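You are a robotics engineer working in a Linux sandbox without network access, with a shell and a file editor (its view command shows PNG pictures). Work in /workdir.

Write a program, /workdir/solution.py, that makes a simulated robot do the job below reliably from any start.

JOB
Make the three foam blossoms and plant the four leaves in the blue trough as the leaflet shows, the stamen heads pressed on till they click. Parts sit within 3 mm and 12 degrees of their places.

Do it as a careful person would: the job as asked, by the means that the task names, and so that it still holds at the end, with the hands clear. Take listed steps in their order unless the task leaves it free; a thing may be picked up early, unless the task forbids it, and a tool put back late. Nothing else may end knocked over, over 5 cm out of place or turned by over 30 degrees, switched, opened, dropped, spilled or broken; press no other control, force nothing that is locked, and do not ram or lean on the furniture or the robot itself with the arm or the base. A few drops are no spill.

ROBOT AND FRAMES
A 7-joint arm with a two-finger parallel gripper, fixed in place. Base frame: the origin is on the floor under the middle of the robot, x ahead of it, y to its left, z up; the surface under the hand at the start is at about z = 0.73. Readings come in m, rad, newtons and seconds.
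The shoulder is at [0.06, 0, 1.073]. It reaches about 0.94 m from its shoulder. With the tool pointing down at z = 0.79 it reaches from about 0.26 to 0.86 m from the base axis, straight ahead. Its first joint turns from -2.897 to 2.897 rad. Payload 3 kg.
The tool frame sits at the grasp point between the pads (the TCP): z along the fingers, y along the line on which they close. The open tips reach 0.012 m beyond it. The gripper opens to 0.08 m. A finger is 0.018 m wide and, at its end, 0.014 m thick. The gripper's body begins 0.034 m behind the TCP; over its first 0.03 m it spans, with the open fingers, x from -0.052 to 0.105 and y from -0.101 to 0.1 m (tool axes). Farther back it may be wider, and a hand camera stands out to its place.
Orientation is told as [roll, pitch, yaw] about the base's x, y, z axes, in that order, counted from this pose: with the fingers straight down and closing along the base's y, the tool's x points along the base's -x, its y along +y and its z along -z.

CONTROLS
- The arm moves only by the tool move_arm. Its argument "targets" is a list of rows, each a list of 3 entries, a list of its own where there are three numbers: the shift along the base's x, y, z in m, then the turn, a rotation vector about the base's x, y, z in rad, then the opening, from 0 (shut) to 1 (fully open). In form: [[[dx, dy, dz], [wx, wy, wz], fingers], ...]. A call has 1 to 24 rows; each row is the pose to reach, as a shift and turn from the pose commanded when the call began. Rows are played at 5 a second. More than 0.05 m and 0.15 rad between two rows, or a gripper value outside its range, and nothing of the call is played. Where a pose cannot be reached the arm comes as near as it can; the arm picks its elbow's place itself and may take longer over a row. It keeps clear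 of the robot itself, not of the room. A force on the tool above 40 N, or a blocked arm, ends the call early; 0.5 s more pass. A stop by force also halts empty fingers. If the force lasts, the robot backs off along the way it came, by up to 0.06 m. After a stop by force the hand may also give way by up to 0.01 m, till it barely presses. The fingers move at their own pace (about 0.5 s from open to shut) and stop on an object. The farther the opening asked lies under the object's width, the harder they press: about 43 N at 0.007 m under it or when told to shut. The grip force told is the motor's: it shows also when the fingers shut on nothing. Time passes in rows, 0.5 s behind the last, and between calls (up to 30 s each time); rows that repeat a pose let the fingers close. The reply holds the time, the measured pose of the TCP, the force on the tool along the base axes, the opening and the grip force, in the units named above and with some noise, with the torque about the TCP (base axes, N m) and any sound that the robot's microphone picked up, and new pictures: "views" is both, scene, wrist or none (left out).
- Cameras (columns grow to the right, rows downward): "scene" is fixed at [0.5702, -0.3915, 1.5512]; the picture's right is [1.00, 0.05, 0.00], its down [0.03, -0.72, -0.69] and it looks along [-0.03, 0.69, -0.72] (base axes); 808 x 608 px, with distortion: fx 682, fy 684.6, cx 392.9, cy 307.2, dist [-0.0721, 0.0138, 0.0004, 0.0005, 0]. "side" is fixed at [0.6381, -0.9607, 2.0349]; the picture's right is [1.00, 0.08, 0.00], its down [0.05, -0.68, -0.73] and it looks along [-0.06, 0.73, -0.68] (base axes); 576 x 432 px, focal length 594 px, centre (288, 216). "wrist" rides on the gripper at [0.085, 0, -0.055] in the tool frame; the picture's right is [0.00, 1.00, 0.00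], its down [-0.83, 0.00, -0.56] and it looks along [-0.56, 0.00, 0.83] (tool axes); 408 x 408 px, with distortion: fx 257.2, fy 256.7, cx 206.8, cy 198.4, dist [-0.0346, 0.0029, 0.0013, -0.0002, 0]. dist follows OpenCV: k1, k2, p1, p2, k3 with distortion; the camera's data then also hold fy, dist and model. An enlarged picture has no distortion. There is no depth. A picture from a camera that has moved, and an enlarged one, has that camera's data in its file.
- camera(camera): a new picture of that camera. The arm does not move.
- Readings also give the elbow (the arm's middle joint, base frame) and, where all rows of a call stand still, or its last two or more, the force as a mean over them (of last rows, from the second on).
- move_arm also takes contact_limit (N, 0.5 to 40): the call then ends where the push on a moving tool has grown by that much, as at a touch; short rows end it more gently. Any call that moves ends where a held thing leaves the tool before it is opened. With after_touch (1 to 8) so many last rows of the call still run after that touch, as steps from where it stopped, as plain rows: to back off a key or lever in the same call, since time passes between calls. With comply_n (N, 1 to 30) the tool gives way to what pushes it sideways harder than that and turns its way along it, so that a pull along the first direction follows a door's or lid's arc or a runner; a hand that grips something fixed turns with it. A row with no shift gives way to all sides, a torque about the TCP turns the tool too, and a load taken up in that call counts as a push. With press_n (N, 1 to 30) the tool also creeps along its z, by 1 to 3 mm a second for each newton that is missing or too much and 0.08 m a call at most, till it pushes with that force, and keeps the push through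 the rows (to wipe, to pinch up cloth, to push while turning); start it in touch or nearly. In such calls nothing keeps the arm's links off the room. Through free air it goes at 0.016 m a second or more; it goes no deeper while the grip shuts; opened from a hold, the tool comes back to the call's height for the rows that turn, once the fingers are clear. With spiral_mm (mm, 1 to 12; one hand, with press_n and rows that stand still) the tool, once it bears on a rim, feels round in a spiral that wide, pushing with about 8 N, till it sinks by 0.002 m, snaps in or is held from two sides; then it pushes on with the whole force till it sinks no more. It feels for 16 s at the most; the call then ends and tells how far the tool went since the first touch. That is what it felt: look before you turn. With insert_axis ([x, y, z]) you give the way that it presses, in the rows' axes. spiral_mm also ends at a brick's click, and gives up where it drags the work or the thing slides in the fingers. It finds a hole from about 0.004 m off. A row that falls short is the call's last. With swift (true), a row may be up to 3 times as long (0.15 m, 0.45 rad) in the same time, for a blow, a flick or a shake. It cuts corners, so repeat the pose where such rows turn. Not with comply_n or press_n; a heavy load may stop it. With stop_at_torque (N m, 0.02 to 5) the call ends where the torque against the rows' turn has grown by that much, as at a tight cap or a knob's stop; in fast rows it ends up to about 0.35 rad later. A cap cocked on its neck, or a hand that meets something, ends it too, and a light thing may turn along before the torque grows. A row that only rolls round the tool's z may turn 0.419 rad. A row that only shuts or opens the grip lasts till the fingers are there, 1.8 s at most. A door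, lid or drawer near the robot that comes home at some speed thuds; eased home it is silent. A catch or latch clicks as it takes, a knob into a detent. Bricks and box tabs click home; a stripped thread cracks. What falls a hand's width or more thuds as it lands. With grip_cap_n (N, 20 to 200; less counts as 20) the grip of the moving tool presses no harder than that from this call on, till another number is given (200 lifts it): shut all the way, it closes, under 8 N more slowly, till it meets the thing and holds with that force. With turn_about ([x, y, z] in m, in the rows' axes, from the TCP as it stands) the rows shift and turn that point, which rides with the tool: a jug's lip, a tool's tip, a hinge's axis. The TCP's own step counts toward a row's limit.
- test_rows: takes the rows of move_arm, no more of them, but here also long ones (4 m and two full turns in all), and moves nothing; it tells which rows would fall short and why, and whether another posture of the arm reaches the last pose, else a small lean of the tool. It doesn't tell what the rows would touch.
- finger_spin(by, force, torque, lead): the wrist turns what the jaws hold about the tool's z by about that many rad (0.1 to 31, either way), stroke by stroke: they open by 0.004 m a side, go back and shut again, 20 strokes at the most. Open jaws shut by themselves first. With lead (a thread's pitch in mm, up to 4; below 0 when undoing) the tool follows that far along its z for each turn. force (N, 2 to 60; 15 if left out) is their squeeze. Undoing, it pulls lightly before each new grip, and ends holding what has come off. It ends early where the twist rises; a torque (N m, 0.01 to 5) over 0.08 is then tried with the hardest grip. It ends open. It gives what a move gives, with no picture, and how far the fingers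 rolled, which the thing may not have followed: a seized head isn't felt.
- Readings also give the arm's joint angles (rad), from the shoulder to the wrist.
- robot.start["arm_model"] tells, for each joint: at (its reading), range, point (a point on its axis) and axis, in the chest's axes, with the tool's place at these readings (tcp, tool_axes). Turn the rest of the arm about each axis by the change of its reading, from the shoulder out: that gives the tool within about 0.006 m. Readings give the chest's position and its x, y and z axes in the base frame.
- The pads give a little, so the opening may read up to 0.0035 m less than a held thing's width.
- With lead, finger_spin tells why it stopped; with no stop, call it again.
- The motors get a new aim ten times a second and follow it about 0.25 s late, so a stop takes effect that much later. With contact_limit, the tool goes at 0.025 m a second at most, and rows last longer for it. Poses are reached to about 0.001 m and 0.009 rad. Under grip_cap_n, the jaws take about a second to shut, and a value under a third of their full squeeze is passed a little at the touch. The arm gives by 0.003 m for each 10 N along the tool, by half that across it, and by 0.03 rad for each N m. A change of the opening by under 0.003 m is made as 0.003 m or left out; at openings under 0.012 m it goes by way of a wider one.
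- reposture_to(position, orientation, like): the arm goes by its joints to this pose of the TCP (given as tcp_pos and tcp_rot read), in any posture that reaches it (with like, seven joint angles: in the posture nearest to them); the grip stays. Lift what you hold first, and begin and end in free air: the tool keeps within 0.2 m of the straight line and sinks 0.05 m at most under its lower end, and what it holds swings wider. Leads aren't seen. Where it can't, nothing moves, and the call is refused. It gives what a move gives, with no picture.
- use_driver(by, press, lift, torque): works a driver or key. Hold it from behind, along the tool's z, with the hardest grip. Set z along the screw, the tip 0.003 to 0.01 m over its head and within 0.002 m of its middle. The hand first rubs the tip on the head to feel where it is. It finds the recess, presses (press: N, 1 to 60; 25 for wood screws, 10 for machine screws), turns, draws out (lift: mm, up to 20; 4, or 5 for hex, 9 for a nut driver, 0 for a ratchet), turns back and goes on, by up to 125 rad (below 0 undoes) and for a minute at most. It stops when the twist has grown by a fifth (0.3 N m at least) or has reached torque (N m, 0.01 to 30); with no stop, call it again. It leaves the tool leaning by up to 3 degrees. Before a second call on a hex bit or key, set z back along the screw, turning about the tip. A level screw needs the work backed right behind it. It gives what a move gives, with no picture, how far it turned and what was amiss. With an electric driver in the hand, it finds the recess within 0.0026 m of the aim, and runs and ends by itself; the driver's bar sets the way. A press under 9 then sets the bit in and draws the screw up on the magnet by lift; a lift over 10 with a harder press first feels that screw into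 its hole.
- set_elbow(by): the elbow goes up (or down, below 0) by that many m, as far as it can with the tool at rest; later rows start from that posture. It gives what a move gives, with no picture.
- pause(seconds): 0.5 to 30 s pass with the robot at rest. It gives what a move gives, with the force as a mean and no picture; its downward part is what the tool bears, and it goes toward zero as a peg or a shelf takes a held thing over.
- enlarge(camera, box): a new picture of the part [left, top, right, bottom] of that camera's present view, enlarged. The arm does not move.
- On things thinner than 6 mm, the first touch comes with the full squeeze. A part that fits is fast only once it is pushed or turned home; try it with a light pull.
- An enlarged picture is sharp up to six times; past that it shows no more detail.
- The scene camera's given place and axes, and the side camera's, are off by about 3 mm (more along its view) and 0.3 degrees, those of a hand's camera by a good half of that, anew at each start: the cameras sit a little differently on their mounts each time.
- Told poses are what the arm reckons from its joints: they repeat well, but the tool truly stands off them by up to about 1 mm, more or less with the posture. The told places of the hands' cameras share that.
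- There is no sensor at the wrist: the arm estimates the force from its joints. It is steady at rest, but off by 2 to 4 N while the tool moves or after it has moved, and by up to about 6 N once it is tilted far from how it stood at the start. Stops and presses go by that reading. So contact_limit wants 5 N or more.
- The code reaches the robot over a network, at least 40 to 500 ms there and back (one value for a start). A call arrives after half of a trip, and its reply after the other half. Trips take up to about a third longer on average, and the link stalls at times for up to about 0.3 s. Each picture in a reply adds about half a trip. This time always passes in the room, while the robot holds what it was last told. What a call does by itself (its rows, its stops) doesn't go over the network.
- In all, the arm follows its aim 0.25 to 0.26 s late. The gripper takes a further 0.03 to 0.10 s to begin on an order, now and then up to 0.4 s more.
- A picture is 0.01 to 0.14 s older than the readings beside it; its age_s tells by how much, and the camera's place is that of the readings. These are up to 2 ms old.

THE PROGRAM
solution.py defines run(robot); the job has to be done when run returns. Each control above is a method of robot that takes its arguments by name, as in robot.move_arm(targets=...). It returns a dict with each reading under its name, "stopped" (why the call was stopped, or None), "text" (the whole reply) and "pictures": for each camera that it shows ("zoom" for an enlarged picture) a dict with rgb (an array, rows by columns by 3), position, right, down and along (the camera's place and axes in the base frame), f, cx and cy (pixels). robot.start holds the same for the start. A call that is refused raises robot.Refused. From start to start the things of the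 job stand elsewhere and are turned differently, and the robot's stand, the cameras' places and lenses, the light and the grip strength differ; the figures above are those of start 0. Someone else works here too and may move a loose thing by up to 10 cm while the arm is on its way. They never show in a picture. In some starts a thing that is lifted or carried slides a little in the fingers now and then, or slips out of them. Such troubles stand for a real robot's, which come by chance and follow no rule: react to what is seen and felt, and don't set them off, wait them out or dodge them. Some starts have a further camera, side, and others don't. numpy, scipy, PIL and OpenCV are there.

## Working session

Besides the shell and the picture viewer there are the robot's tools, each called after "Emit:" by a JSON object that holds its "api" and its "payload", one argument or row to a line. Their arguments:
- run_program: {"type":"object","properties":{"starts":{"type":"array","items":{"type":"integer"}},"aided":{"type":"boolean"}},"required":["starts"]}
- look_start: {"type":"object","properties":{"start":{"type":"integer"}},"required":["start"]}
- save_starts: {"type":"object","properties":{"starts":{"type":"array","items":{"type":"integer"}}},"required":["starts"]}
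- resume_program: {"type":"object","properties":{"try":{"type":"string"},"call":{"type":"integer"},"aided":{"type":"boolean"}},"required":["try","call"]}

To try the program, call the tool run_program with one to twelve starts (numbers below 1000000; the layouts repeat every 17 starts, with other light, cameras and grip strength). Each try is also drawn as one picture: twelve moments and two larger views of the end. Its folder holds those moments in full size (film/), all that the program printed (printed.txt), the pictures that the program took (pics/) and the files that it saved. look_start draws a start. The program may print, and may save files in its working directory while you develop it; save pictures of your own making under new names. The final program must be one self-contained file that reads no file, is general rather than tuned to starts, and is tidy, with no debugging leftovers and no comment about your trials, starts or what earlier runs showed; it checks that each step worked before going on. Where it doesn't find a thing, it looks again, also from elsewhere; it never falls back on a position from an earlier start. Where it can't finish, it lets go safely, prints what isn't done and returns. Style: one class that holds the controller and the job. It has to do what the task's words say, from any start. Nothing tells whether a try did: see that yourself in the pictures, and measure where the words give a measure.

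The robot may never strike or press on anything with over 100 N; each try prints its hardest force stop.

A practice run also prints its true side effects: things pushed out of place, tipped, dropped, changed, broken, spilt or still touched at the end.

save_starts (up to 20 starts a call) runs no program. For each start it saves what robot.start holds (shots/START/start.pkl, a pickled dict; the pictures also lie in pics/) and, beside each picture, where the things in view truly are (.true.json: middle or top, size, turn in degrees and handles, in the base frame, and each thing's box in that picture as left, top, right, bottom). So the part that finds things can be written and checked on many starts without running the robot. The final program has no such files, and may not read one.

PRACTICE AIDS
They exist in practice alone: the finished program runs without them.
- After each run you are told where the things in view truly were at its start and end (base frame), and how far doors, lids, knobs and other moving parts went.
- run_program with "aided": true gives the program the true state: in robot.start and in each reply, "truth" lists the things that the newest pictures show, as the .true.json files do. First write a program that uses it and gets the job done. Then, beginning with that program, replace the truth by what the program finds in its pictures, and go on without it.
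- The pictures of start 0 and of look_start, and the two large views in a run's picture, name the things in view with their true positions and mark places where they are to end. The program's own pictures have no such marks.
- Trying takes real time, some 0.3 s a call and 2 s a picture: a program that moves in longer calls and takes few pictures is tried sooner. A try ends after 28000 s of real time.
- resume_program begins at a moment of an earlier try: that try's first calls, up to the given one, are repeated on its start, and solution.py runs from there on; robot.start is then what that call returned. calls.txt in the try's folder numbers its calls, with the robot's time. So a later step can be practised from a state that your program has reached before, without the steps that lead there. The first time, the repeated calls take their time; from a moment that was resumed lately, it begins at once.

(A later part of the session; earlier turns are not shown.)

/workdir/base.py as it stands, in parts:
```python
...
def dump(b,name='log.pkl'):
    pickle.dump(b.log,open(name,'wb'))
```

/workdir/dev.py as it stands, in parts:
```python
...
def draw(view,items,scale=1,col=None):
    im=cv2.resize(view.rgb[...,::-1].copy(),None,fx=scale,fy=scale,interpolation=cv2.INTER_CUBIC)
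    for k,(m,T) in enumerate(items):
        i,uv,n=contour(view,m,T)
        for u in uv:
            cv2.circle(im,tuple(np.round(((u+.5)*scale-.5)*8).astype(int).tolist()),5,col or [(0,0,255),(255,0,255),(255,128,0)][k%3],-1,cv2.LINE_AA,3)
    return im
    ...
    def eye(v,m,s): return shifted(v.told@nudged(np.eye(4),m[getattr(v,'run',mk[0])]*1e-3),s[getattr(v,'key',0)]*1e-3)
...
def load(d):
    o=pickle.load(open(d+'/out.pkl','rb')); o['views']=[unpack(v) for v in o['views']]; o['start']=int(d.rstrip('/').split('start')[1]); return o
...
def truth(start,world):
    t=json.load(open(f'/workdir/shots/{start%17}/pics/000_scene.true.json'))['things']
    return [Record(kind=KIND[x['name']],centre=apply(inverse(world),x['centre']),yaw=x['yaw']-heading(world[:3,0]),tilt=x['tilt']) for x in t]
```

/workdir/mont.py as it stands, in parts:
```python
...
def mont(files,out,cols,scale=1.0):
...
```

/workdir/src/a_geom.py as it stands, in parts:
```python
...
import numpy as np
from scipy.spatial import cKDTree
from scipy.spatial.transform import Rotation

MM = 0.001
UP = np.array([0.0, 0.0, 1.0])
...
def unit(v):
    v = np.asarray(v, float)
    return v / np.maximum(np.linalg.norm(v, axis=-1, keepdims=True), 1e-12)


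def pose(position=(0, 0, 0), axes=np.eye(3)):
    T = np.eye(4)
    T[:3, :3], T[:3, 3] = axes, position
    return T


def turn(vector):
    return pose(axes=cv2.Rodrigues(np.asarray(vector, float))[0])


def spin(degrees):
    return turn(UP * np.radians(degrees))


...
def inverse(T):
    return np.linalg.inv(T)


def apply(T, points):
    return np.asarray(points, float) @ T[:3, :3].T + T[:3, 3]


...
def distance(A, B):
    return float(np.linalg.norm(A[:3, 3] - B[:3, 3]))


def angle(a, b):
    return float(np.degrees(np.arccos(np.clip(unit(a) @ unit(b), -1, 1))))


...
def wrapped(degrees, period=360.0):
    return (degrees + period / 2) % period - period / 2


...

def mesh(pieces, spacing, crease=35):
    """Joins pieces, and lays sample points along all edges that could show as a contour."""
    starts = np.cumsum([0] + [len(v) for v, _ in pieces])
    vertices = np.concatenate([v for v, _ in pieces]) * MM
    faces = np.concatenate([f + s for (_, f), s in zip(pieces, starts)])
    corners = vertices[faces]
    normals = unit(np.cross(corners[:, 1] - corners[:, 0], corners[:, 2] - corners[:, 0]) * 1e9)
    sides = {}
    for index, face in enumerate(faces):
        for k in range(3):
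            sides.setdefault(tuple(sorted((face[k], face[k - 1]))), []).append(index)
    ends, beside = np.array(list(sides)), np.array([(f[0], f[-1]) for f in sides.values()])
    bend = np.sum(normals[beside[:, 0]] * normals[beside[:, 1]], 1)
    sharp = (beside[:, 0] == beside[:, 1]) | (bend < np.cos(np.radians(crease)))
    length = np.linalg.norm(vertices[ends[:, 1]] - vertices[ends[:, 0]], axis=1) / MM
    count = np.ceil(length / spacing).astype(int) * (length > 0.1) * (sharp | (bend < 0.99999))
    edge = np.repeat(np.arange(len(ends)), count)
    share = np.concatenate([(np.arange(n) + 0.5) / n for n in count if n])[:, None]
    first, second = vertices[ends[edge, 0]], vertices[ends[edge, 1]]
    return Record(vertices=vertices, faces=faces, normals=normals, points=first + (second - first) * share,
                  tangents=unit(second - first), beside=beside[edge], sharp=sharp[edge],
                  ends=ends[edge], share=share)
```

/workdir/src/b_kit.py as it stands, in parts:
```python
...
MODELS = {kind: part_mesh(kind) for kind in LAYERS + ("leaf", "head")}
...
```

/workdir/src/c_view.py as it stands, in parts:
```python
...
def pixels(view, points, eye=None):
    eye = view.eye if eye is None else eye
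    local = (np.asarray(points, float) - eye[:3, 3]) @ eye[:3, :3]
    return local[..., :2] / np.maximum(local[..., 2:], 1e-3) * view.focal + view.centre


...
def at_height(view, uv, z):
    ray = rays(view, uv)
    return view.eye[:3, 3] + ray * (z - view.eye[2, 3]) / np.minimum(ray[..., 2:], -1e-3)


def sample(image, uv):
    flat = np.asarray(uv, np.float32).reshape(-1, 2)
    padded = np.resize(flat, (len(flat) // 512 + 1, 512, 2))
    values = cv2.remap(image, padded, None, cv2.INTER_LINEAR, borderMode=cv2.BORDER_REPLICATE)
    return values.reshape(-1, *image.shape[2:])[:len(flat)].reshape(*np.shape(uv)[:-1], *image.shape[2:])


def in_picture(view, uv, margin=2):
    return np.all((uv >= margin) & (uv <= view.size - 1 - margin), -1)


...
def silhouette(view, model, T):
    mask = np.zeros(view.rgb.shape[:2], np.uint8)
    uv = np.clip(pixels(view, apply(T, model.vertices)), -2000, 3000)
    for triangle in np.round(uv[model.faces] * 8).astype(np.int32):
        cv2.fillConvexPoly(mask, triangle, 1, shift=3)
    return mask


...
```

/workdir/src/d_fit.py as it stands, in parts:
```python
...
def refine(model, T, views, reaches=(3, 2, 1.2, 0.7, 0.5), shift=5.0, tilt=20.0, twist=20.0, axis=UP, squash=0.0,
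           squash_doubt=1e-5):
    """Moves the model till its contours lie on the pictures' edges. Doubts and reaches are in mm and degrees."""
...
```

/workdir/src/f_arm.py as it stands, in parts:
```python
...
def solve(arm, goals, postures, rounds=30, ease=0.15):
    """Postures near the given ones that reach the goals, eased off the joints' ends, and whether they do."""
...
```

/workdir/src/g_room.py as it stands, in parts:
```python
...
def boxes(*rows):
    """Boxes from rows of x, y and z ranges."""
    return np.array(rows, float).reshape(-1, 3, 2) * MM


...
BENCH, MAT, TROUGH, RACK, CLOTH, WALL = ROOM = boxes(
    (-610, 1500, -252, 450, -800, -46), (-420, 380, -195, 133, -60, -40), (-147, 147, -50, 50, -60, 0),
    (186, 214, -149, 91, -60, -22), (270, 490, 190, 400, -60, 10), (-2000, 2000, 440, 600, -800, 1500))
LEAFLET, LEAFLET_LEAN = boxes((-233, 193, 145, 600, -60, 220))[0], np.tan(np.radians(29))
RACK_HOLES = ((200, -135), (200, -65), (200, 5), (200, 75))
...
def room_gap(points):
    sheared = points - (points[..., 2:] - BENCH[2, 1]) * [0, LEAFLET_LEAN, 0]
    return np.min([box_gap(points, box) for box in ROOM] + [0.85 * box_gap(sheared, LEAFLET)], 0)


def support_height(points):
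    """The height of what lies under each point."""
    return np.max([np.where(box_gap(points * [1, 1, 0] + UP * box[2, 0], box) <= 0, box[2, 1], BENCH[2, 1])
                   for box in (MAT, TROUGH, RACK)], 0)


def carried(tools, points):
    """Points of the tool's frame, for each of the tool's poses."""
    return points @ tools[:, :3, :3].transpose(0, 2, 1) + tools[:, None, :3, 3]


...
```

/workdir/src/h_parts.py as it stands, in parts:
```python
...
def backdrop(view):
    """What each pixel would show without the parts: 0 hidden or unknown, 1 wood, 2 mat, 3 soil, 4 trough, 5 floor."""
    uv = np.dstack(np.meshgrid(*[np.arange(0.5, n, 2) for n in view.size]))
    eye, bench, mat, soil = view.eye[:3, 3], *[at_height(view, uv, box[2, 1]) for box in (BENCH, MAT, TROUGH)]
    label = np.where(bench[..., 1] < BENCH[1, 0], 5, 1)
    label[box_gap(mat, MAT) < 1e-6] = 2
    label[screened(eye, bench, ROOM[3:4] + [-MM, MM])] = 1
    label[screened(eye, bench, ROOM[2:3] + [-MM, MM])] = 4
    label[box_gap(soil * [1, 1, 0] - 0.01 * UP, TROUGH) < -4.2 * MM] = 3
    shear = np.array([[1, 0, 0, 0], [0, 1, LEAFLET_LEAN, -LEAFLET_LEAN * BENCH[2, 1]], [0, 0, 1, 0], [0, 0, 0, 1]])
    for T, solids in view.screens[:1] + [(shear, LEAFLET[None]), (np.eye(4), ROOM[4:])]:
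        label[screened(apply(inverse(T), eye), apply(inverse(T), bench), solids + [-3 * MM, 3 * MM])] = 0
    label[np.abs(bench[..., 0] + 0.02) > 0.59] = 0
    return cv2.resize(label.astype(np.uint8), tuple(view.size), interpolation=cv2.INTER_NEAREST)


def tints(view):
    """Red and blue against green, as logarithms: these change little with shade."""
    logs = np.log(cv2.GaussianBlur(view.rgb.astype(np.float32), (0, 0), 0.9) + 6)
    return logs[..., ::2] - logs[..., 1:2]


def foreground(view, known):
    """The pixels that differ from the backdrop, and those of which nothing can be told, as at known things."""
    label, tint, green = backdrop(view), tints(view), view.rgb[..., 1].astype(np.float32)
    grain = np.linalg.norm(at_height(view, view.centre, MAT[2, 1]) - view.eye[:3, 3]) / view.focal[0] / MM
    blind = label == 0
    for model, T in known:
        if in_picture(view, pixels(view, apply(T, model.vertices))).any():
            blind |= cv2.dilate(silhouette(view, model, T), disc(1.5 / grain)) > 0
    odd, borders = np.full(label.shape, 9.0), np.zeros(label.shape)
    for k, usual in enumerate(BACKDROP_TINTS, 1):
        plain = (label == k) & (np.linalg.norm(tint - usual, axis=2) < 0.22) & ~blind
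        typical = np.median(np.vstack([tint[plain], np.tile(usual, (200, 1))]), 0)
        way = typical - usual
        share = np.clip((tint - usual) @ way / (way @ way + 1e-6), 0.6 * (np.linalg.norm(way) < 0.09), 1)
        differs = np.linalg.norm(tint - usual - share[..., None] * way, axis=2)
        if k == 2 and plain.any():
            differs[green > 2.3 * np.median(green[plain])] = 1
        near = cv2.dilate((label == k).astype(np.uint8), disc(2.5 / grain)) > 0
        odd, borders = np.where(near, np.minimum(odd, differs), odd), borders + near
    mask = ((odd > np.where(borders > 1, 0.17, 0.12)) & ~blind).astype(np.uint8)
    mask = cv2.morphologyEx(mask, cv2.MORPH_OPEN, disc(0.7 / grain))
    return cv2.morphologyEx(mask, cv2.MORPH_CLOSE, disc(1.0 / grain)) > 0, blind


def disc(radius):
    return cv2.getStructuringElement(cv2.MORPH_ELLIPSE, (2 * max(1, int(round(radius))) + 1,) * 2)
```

View /workdir/start0/pics/000_scene.png

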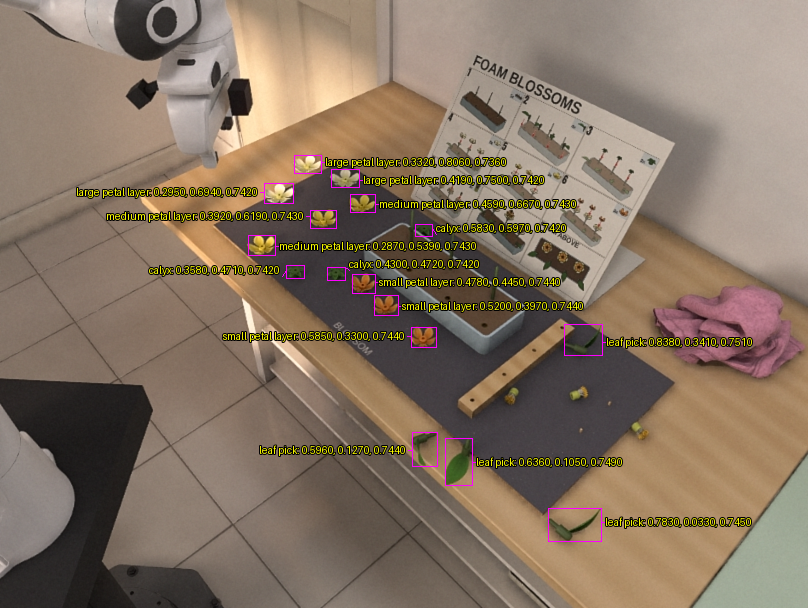

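```bash
cd /workdir && cat chk4.py mont.py; ls v runs; cat shots/0/pics/000_scene.true.json | head -c 1500
```

```text
from dev import *
ims=[]
for d in sorted(glob.glob('runs/01[78]_*')):
    o=load(d)
    if o['start'] not in (0,12,16,5,6,3): continue
    for k in (0,2,4,5,7,8,9,10):
        v=o['views'][k]; t=time.time(); m,b=foreground(v,[(MODELS['stems'],np.eye(4))]); im=v.rgb[...,::-1].copy()
        im[b]=im[b]//3; im[m]=(im[m]*0.4+np.array([255,0,255])*.6).astype(np.uint8); ims.append(im)
print(time.time()-t)
mont(ims,'v/a.png',8,0.58)
import sys, cv2, numpy as np
def mont(files,out,cols,scale=1.0):
    ims=[cv2.imread(f) if isinstance(f,str) else f for f in files]
    ims=[cv2.resize(i,None,fx=scale,fy=scale,interpolation=cv2.INTER_AREA if scale<1 else cv2.INTER_CUBIC) for i in ims]
    h=max(i.shape[0] for i in ims); w=max(i.shape[1] for i in ims)
    rows=(len(ims)+cols-1)//cols
    M=np.zeros((rows*h,cols*w,3),np.uint8)
    for k,i in enumerate(ims):
        M[k//cols*h:k//cols*h+i.shape[0],k%cols*w:k%cols*w+i.shape[1]]=i
    cv2.imwrite(out,M)
if __name__=='__main__':
    mont(sys.argv[4:],sys.argv[1],int(sys.argv[2]),float(sys.argv[3]))
runs:
002_start0
003_start0
004_start0
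005_start0
006_start0
007_start0
008_start0
009_start0
010_start0
011_start0
012_start0
013_start0
014_start0
015_start0
016_start0
017_start0
018_start10
018_start12
018_start13
018_start15
018_start16
018_start2
018_start3
018_start5
018_start6
018_start7

v:
a.png
all.png
all2.png
b.png
c.png
d.png
{"time_s": 0.0, "things": [{"name": "calyx", "centre": [0.358, 0.471, 0.742], "size": [0.031, 0.033, 0.012], "yaw": -120.0, "tilt": 0, "foot_top_z": [0.736, 0.748], "box": [286, 265, 304, 278]}, {"name": "large petal layer", "centre": [0.419, 0.75, 0.742], "size": [0.056, 0.057, 0.013], "yaw": -120.0, "tilt": 0, "foot_top_z": [0.736, 0.749], "box": [331, 169, 359, 187]}, {"name": "medium petal layer", "centre": [0.287, 0.539, 0.743], "size": [0.048, 0.049, 0.014], "yaw": 120.0, "tilt": 0, "foot_top_z": [0.736, 0.75], "box": [248, 235, 275, 255]}, {"name": "small petal layer", "centre": [0.478, 0.445, 0.744], "size": [0.039, 0.04, 0.015], "yaw": -141.0, "tilt": 0, "foot_top_z": [0.736, 0.751], "box": [352, 274, 375, 293]}, {"name": "calyx", "centre": [0.43, 0.472, 0.742], "size": [0.031, 0.033, 0.012], "yaw": 124.0, "tilt": 0, "foot_top_z": [0.736, 0.748], "box": [327, 267, 345, 280]}, {"name": "large petal layer", "centre": [0.295, 0.694, 0.742], "size": [0.056, 0.057, 0.013], "yaw": 26.0, "tilt": 0, "foot_top_z": [0.736, 0.749], "box": [264, 183, 293, 203]}, {"name": "medium petal layer", "centre": [0.392, 0.619, 0.743], "size": [0.048, 0.049, 0.014], "yaw": -11.0, "tilt": 0, "foot_top_z": [0.736, 0.75], "box": [310, 210, 336, 228]}, {"name": "small petal layer", "centre": [0.52, 0.397, 0.744], "size": [0.039, 0.04, 0.015], "yaw": 140.0, "tilt": 0, "foot_top_z": [0.736, 0.751], "box": [374, 295, 398, 315]}, {"name": "calyx", "centre": [0.583, 0.597, 0.742], "size": [0.031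, 0
```

```bash
cd /workdir && python - <<'E'
import re
s=open('src/g_room.py').read()
s=s.replace("(-610, 1500, -252, 450, -800, -46), (-420, 380, -195, 133, -60, -40)","(-617, 1500, -262, 450, -800, -46), (-420, 380, -190, 130, -60, -40)")
s=s.replace("(186, 214, -149, 91, -60, -22), (270, 490, 190, 400, -60, 10)","(186, 214, -149, 90, -60, -22), (270, 490, 185, 400, -60, 10)")
s=s.replace("boxes((-233, 193, 145, 600, -60, 220))","boxes((-233, 193, 147, 600, -60, 220))")
open('src/g_room.py','w').write(s)
s=open('src/a_geom.py').read()
s=s.replace('''def mesh(pieces''','''def spread_out(points, count):
    """So many of the points, as far apart as may be."""
    chosen, apart = [], np.linalg.norm(points - points.mean(0), axis=1) + 1
    for _ in range(count):
        chosen.append(points[apart.argmax()])
        apart = np.minimum(apart, np.linalg.norm(points - chosen[-1], axis=1))
    return np.array(chosen)


def mesh(pieces''')
s=s.replace('''    return Record(vertices=vertices, faces=faces, normals=normals, points=first + (second - first) * share,
                  tangents=unit(second - first), beside=beside[edge], sharp=sharp[edge],
                  ends=ends[edge], share=share)''','''    points = first + (second - first) * share
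    return Record(vertices=vertices, faces=faces, normals=normals, points=points, tangents=unit(second - first),
                  beside=beside[edge], sharp=sharp[edge], hull=spread_out(points, 120),
                  middle=(vertices.min(0) + vertices.max(0)) / 2)''')
s=s.replace("from scipy.spatial import cKDTree\n","from scipy.ndimage import distance_transform_edt\nfrom scipy.spatial import cKDTree\n")
open('src/a_geom.py','w').write(s)
s=open('src/h_parts.py').read()
s=s.replace('''        if k == 2 and plain.any():''','''        if k == 1:
            differs = np.where(view.rgb[..., 0] > 252, np.maximum(0, -0.42 - tint[..., 1]), differs)
        if k == 2 and plain.any():''')
s=s.replace("label[np.abs(bench[..., 0] + 0.02) > 0.59] = 0","label[np.abs(bench[..., 0] + 0.02) > 0.592] = 0")
open('src/h_parts.py','w').write(s)
E
cat > src/i_search.py <<'E'


# ---------------------------------------------------------------- finding parts, however they lie

COLOURS = dict(calyx="green", leaf="green", large="white", medium="yellow", head="yellow", small="orange")
SYMMETRY = dict(calyx=72, large=72, medium=72, small=72, leaf=360, head=1)


def part_points(part, T=None):
    return apply(part.pose if T is None else T, MODELS[part.kind].hull)


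def middle_of(part):
    return apply(part.pose, MODELS[part.kind].middle)


def grain_at(view, point):
    """The width of a pixel at the point."""
    return np.linalg.norm(point - view.eye[:3, 3]) / view.focal[0]


def colour_masks(view):
    red, blue = tints(view).transpose(2, 0, 1)
    green, pale = (red < -0.14) & (blue < -0.2), blue > -0.55
    return dict(green=green, white=~green & pale, yellow=~green & ~pale & (red < 0.35), orange=~pale & (red >= 0.35))


def all_orientations(kind):
    count = 110
    height, round_about = 1 - 2 * np.arange(count) / (count - 0.99), 2.39996 * np.arange(count)
    tips = np.column_stack([np.cos(round_about), np.sin(round_about), 0 * height]) * np.arccos(height)[:, None]
    spins = np.linspace(0, SYMMETRY[kind], SYMMETRY[kind] // 20 + 1, endpoint=False)
    return (np.array([turn(tip) for tip in tips])[:, None] @ np.array([spin(a) for a in spins])).reshape(-1, 4, 4)


def settle(model, poses, shadows, resting):
    """One step that draws each pose into the shadows' room and out to their outlines, and its cost before that."""
    points, every = carried(poses, model.hull), np.arange(len(poses))[:, None]
    spots, pulls, weights = [], [], []
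    for view, way_in, outline, grain in shadows:
        uv = pixels(view, points).astype(np.float32)
        nearest = (np.sum(uv ** 2, 2)[:, None] - 2 * outline @ uv.transpose(0, 2, 1)).argmin(2)
        way_out = outline - uv[every, nearest]
        way_out *= np.maximum(0, 1 - 1.2 * MM / (grain * np.linalg.norm(way_out, axis=2, keepdims=True) + 1e-9))
        for spot, way in ((points, sample(way_in, uv)), (points[every, nearest], way_out)):
            spots.append(spot)
            pulls.append(way @ view.eye[:3, :2].T * grain)
            weights.append(np.full(spot.shape[1], (2 if spot is points else 1) / spot.shape[1] / len(shadows)))
    if resting:
        gaps = room_gap(points)
        spots.append(points[every, gaps.argmin(1)[:, None]])
        pulls.append(-gaps.min(1)[:, None, None] * UP)
        weights.append([0.15])
    spots, pulls, weights = np.hstack(spots), np.hstack(pulls), np.concatenate(weights)
    length, middles = np.linalg.norm(pulls, axis=2), carried(poses, model.middle[None])
    rows = np.concatenate([unit(pulls), np.cross(spots - middles, unit(pulls)) / 0.015], 2)
    trust = (rows * (weights / (1 + (length / 0.005) ** 2))[..., None]).transpose(0, 2, 1)
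    step = np.linalg.solve(trust @ rows + 0.015 * np.eye(6), trust @ length[..., None])[..., 0]
    moved = poses.copy()
    moved[:, :3, :3] = Rotation.from_rotvec(step[:, 3:] / 0.015).as_matrix() @ poses[:, :3, :3]
    moved[:, :3, 3] = middles[:, 0] + step[:, :3] - moved[:, :3, :3] @ model.middle
    return moved, np.minimum(length, 0.005) @ weights


def turned_apart(kind, A, B):
    """The angle between two poses of a part, leaving out turns that make no difference."""
    between = inverse(A) @ B
    twist = np.degrees(np.arctan2(between[1, 0] - between[0, 1], between[0, 0] + between[1, 1]))
    return max(angle(A[:3, 2], B[:3, 2]), abs(wrapped(twist, SYMMETRY[kind])))


def likely_poses(kind, poses, shadows, resting=True):
    """The few different poses, reached from the given ones, that match the shadows best."""
    for count in (2000, 600, 400, 300, 200, 200, 150, 150, 100, 100, 100, 100):
        poses, cost = settle(MODELS[kind], poses[:count], shadows, resting)
        poses, cost = poses[cost.argsort()], np.sort(cost)
    chosen = []
    for T in poses[cost < 1.5 * cost[0] + 0.3 * MM]:
        if len(chosen) < 6 and all(turned_apart(kind, T, S) > 18 or distance(T, S) > 0.008 for S in chosen):
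            chosen.append(T)
    return chosen


def shadow(view, room, blob, point):
    """What settle needs of a view: the way into the room from each pixel, and points on the blob's outline."""
    way_in = distance_transform_edt(~room, return_distances=False, return_indices=True) - np.indices(room.shape)
    way_in[:, [0, -1]], way_in[:, :, [0, -1]] = 0, 0
    outline = np.argwhere(blob > cv2.erode(blob.astype(np.uint8), disc(1)))[:, ::-1].astype(np.float32)
    return view, np.dstack(way_in[::-1]).astype(np.float32), spread_out(outline, 50), grain_at(view, point)


def head_sense(T, view):
    """Above nil if the head's top is the redder end, as its anthers are."""
    red = tints(view)[..., 0]
    foot, top = [sample(red, pixels(view, apply(T, [(x * MM, y * MM, z * MM) for x in (-3, 0, 3) for y in (-3, 0, 3)])))
                 for z in (4, 21)]
    return float(np.clip(np.median(top) - np.median(foot), -0.15, 0.15))


def judged(kind, fit, views, rooms, blobs):
    """The fit as a part, with how much of the blobs it explains (mm squared) and whether it can be trusted."""
    part = Record(kind=kind, pose=fit.pose, fit=fit.fit, failures=0)
    covered = spilt = 0.0
    for view, room, blob in zip(views, rooms, blobs):
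        mask, area = silhouette(view, MODELS[kind], part.pose) > 0, (grain_at(view, middle_of(part)) / MM) ** 2
        covered, spilt = covered + area * np.sum(mask & blob), spilt + area * np.sum(mask & ~room)
    sense = np.mean([head_sense(part.pose, view) for view in views]) if kind == "head" else 0
    part.merit = (covered - 1.5 * spilt) / len(views) * (0.3 + part.fit + 1.5 * sense)
    part.sure = spilt < 0.25 * covered and part.fit > 0.5
    return part


def blobs_of(mask, grain):
    """The mask's separate patches, without specks, the largest first."""
    mask = cv2.morphologyEx(mask.astype(np.uint8), cv2.MORPH_OPEN, disc(0.8 * MM / grain))
    _, labels, stats, _ = cv2.connectedComponentsWithStats(cv2.dilate(mask, disc(2 * MM / grain)))
    blobs = [(labels == k) & (mask > 0) for k in np.argsort(-stats[1:, 4]) + 1]
    return [blob for blob in blobs if blob.sum() * (grain / MM) ** 2 > 70]


def explain(colour, views, rooms, blobs, point, random):
    """The part of that colour which best explains the blobs, one in each view, that lie about the point."""
    shadows = [shadow(*sight, point) for sight in zip(views, rooms, blobs)]
    spots = at_height(views[-1], np.argwhere(blobs[-1])[:, ::-1], point[2])
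    parts = []
    for kind in (kind for kind in COLOURS if COLOURS[kind] == colour):
        poses = all_orientations(kind)
        poses = np.resize(poses, (max(600, len(poses)), 4, 4))
        aside = (random.choice(spots, len(poses)) - point) * random.random((len(poses), 1)) ** 2
        poses[:, :3, 3] = point + aside - poses[:, :3, :3] @ MODELS[kind].hull.mean(0)
        for T in likely_poses(kind, poses, shadows):
            fit = refine(MODELS[kind], T, views, shift=1.5 * len(views), tilt=8, twist=8)
            parts.append(judged(kind, fit, views, rooms, blobs))
    return max(parts, key=lambda part: part.merit)


def parts_in(views, known, random):
    """The parts, other than the known ones, that the last view shows whole."""
    known = [(MODELS["stems"], np.eye(4))] + [(MODELS[part.kind], part.pose) for part in known]
    left, blind = map(list, zip(*[foreground(view, known) for view in views]))
    rooms, colours = [a | b for a, b in zip(left, blind)], [colour_masks(view) for view in views]
    grain, parts = grain_at(views[-1], at_height(views[-1], views[-1].centre, MAT[2, 1])), []
    for _ in range(20):
        blobs = [(blob, colour) for colour, mask in colours[-1].items() for blob in blobs_of(left[-1] & mask, grain)]
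        if not blobs:
            break
        blob, colour = max(blobs, key=lambda entry: entry[0].sum())
        uv = np.argwhere(blob)[:, ::-1]
        point = at_height(views[-1], uv.mean(0), 0.008)
        if support_height(point) < 0:
            point = at_height(views[-1], uv.mean(0), MAT[2, 1] + 0.008)
        if not in_picture(views[-1], uv).all():
            left[-1] = left[-1] & ~blob
            continue
        seen = [blob_near(view, mask & tint[colour], point, grain * np.ptp(uv, axis=0).max() / 2)
                for view, mask, tint in zip(views[:-1], left, colours)] + [blob]
        usable = [k for k, patch in enumerate(seen) if patch.any()]
        part = explain(colour, *[[each[k] for k in usable] for each in (views, rooms, seen)], point, random)
        if part.merit > 30:
            parts.append(part)
            for k, view in enumerate(views):
                left[k] = left[k] & (cv2.dilate(silhouette(view, MODELS[part.kind], part.pose),
                                                disc(2.5 * MM / grain)) == 0)
        if part.merit <= 30 or not part.sure or np.sum(left[-1] & blob) > 0.85 * len(uv):
            left[-1] = left[-1] & ~blob
    return parts


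def blob_near(view, mask, point, radius):
    grain, near = grain_at(view, point), np.zeros_like(mask)
    for blob in blobs_of(mask, grain):
        if np.linalg.norm(np.argwhere(blob)[:, ::-1] - pixels(view, point), axis=1).min() * grain < radius:
            near |= blob
    return near
E
cat > chk6.py <<'E'
from dev import *
import multiprocessing as mp
def one(d):
    cv2.setNumThreads(1)
    o=load(d); known=[]; rng=np.random.default_rng(0); t=time.time(); ims=[]
    for v in o['views']:
        new=parts_in([v],known,rng); known+=new
        for p in new:
            im=draw(v,[(MODELS[p.kind],p.pose)],2); u=(pixels(v,middle_of(p))*2).astype(int)
            im=cv2.copyMakeBorder(im,100,100,100,100,0); im=im[u[1]:u[1]+200,u[0]:u[0]+200].copy()
            if im.shape[:2]==(200,200):
                cv2.putText(im,'%d %s %.2f %d'%(o['start'],p.kind,p.fit,p.sure),(2,14),0,.5,(255,255,255)); p.im=im
    tr=truth(o['start'],o['world']); out=['start %d %.0fs %s'%(o['start'],time.time()-t,{k:sum(p.kind==k for p in known) for k in COLOURS})]
    for p in known:
        V=apply(p.pose,MODELS[p.kind].vertices); c=(V.min(0)+V.max(0))/2; p.bad=not p.sure
        if p.kind!='head':
            q=min(tr,key=lambda q:np.linalg.norm(q.centre-c)); e=(c-q.centre)/MM; dt=angle(p.pose[:3,2],UP)-q.tilt
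            p.bad|=q.kind!=p.kind or np.linalg.norm(e)>(6 if p.kind!='leaf' else 12) or abs(dt)>12
        else: q=p;e=c*0;dt=0
        if p.bad: out.append('   %s/%s at %s e %s tilt %.0f dt %.0f fit %.2f merit %.0f sure %d'%(p.kind,q.kind,np.round(c/MM),np.round(e),angle(p.pose[:3,2],UP),dt,p.fit,p.merit,p.sure))
    return '\n'.join(out),known
if __name__=='__main__':
    ds=[d for d in sorted(glob.glob('runs/01[78]_*')) if len(sys.argv)<2 or d.split('start')[1] in sys.argv[1:]]
    R=mp.Pool(2).map(one,ds,1)
    for r in R: print(r[0])
    pickle.dump([r[1] for r in R],open('/tmp/found.pkl','wb'))
    ims=[p.im for r in R for p in r[1] if hasattr(p,'im') and (p.bad or len(ds)<3)]
    if ims: mont(ims[:48],'v/a.png',8)
E
export OMP_NUM_THREADS=1 OPENBLAS_NUM_THREADS=1; time python chk6.py 0 2
```

```text
start 0 21s {'calyx': 3, 'leaf': 3, 'large': 5, 'medium': 3, 'head': 4, 'small': 3}
   large/large at [-402.  -43.  -25.] e [-1.  2. 10.] tilt 139 dt 139 fit 0.58 merit 1256 sure 1
   large/large at [-453.   54.  -23.] e [ 1. -7. 18.] tilt 128 dt 128 fit 0.47 merit 462 sure 0
   large/large at [-403.  -50.  -25.] e [-1. -5. 10.] tilt 12 dt 12 fit 0.55 merit 456 sure 1
   large/leaf at [  96. -238.  -22.] e [-117.   -6.   11.] tilt 110 dt 20 fit 0.34 merit 418 sure 0
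   leaf/leaf at [ 259. -219.  -28.] e [ 3.  1. -1.] tilt 46 dt -126 fit 0.42 merit 590 sure 0
   head/head at [393.  13. -39.] e [ 0.  0. -0.] tilt 84 dt 0 fit 0.88 merit 144 sure 0
start 2 20s {'calyx': 3, 'leaf': 4, 'large': 4, 'medium': 3, 'head': 5, 'small': 3}
   calyx/calyx at [-32. 119. -32.] e [-1.  0.  3.] tilt 16 dt 16 fit 0.94 merit 687 sure 1
   large/leaf at [390.  68. -19.] e [-19. -16.  11.] tilt 71 dt -25 fit 0.64 merit 145 sure 0
   leaf/leaf at [289. 109. -25.] e [-14.   2.   0.] tilt 94 dt 4 fit 0.95 merit 256 sure 1
real	0m21.953s
user	0m39.830s
sys	0m1.247s
```

View /workdir/v/a.png

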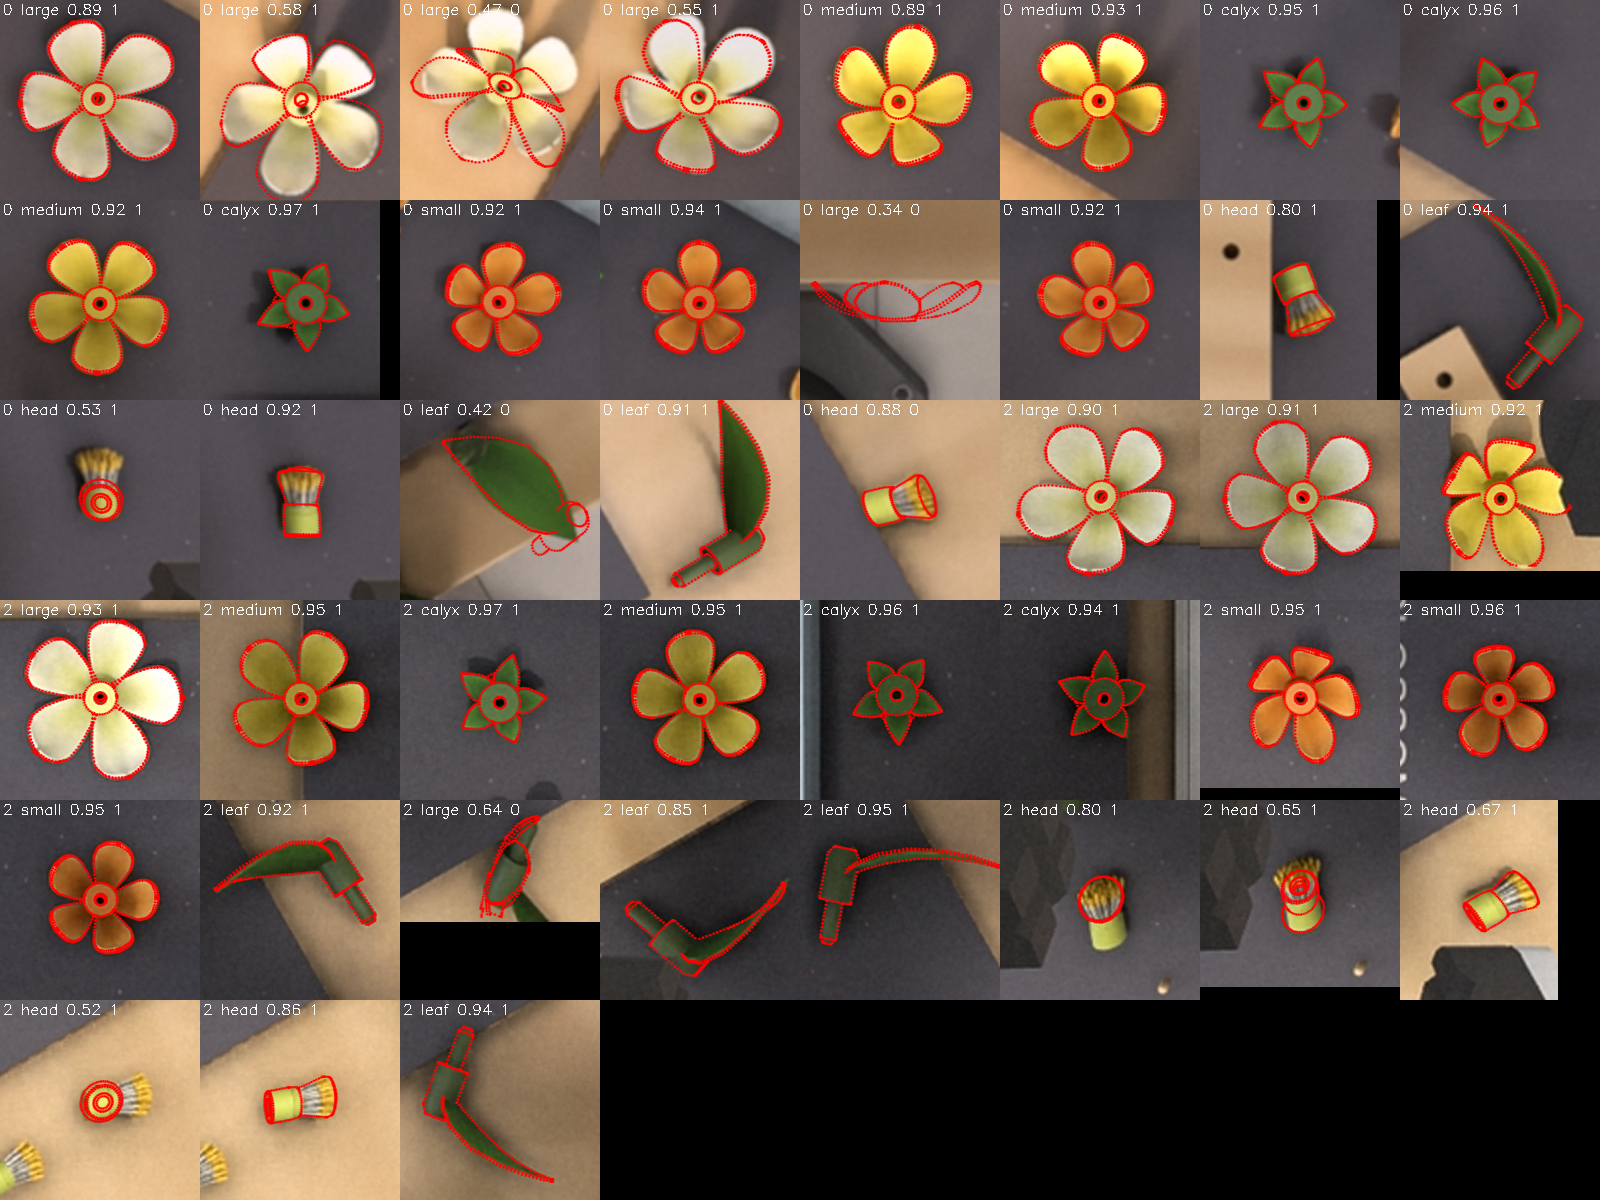

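```bash
cd /workdir && cat > chk4.py <<'E'
from dev import *
ims=[]
cols=dict(green=(0,255,0),white=(255,0,255),yellow=(0,255,255),orange=(0,0,255))
for a in sys.argv[1:]:
    s,k=map(int,a.split(':')); o=load(glob.glob('runs/01[78]_start%d'%s)[0])
    v=o['views'][k]; m,b=foreground(v,[(MODELS['stems'],np.eye(4))]); im=v.rgb[...,::-1].copy(); ims.append(im.copy())
    im[b]=im[b]//3
    for c,x in colour_masks(v).items(): im[m&x]=cols[c]
    ims.append(im)
mont(ims,'v/a.png',4,1)
E
python chk4.py 0:0 0:6 0:8 2:10 16:9 16:0
```

```text
(no output)
```

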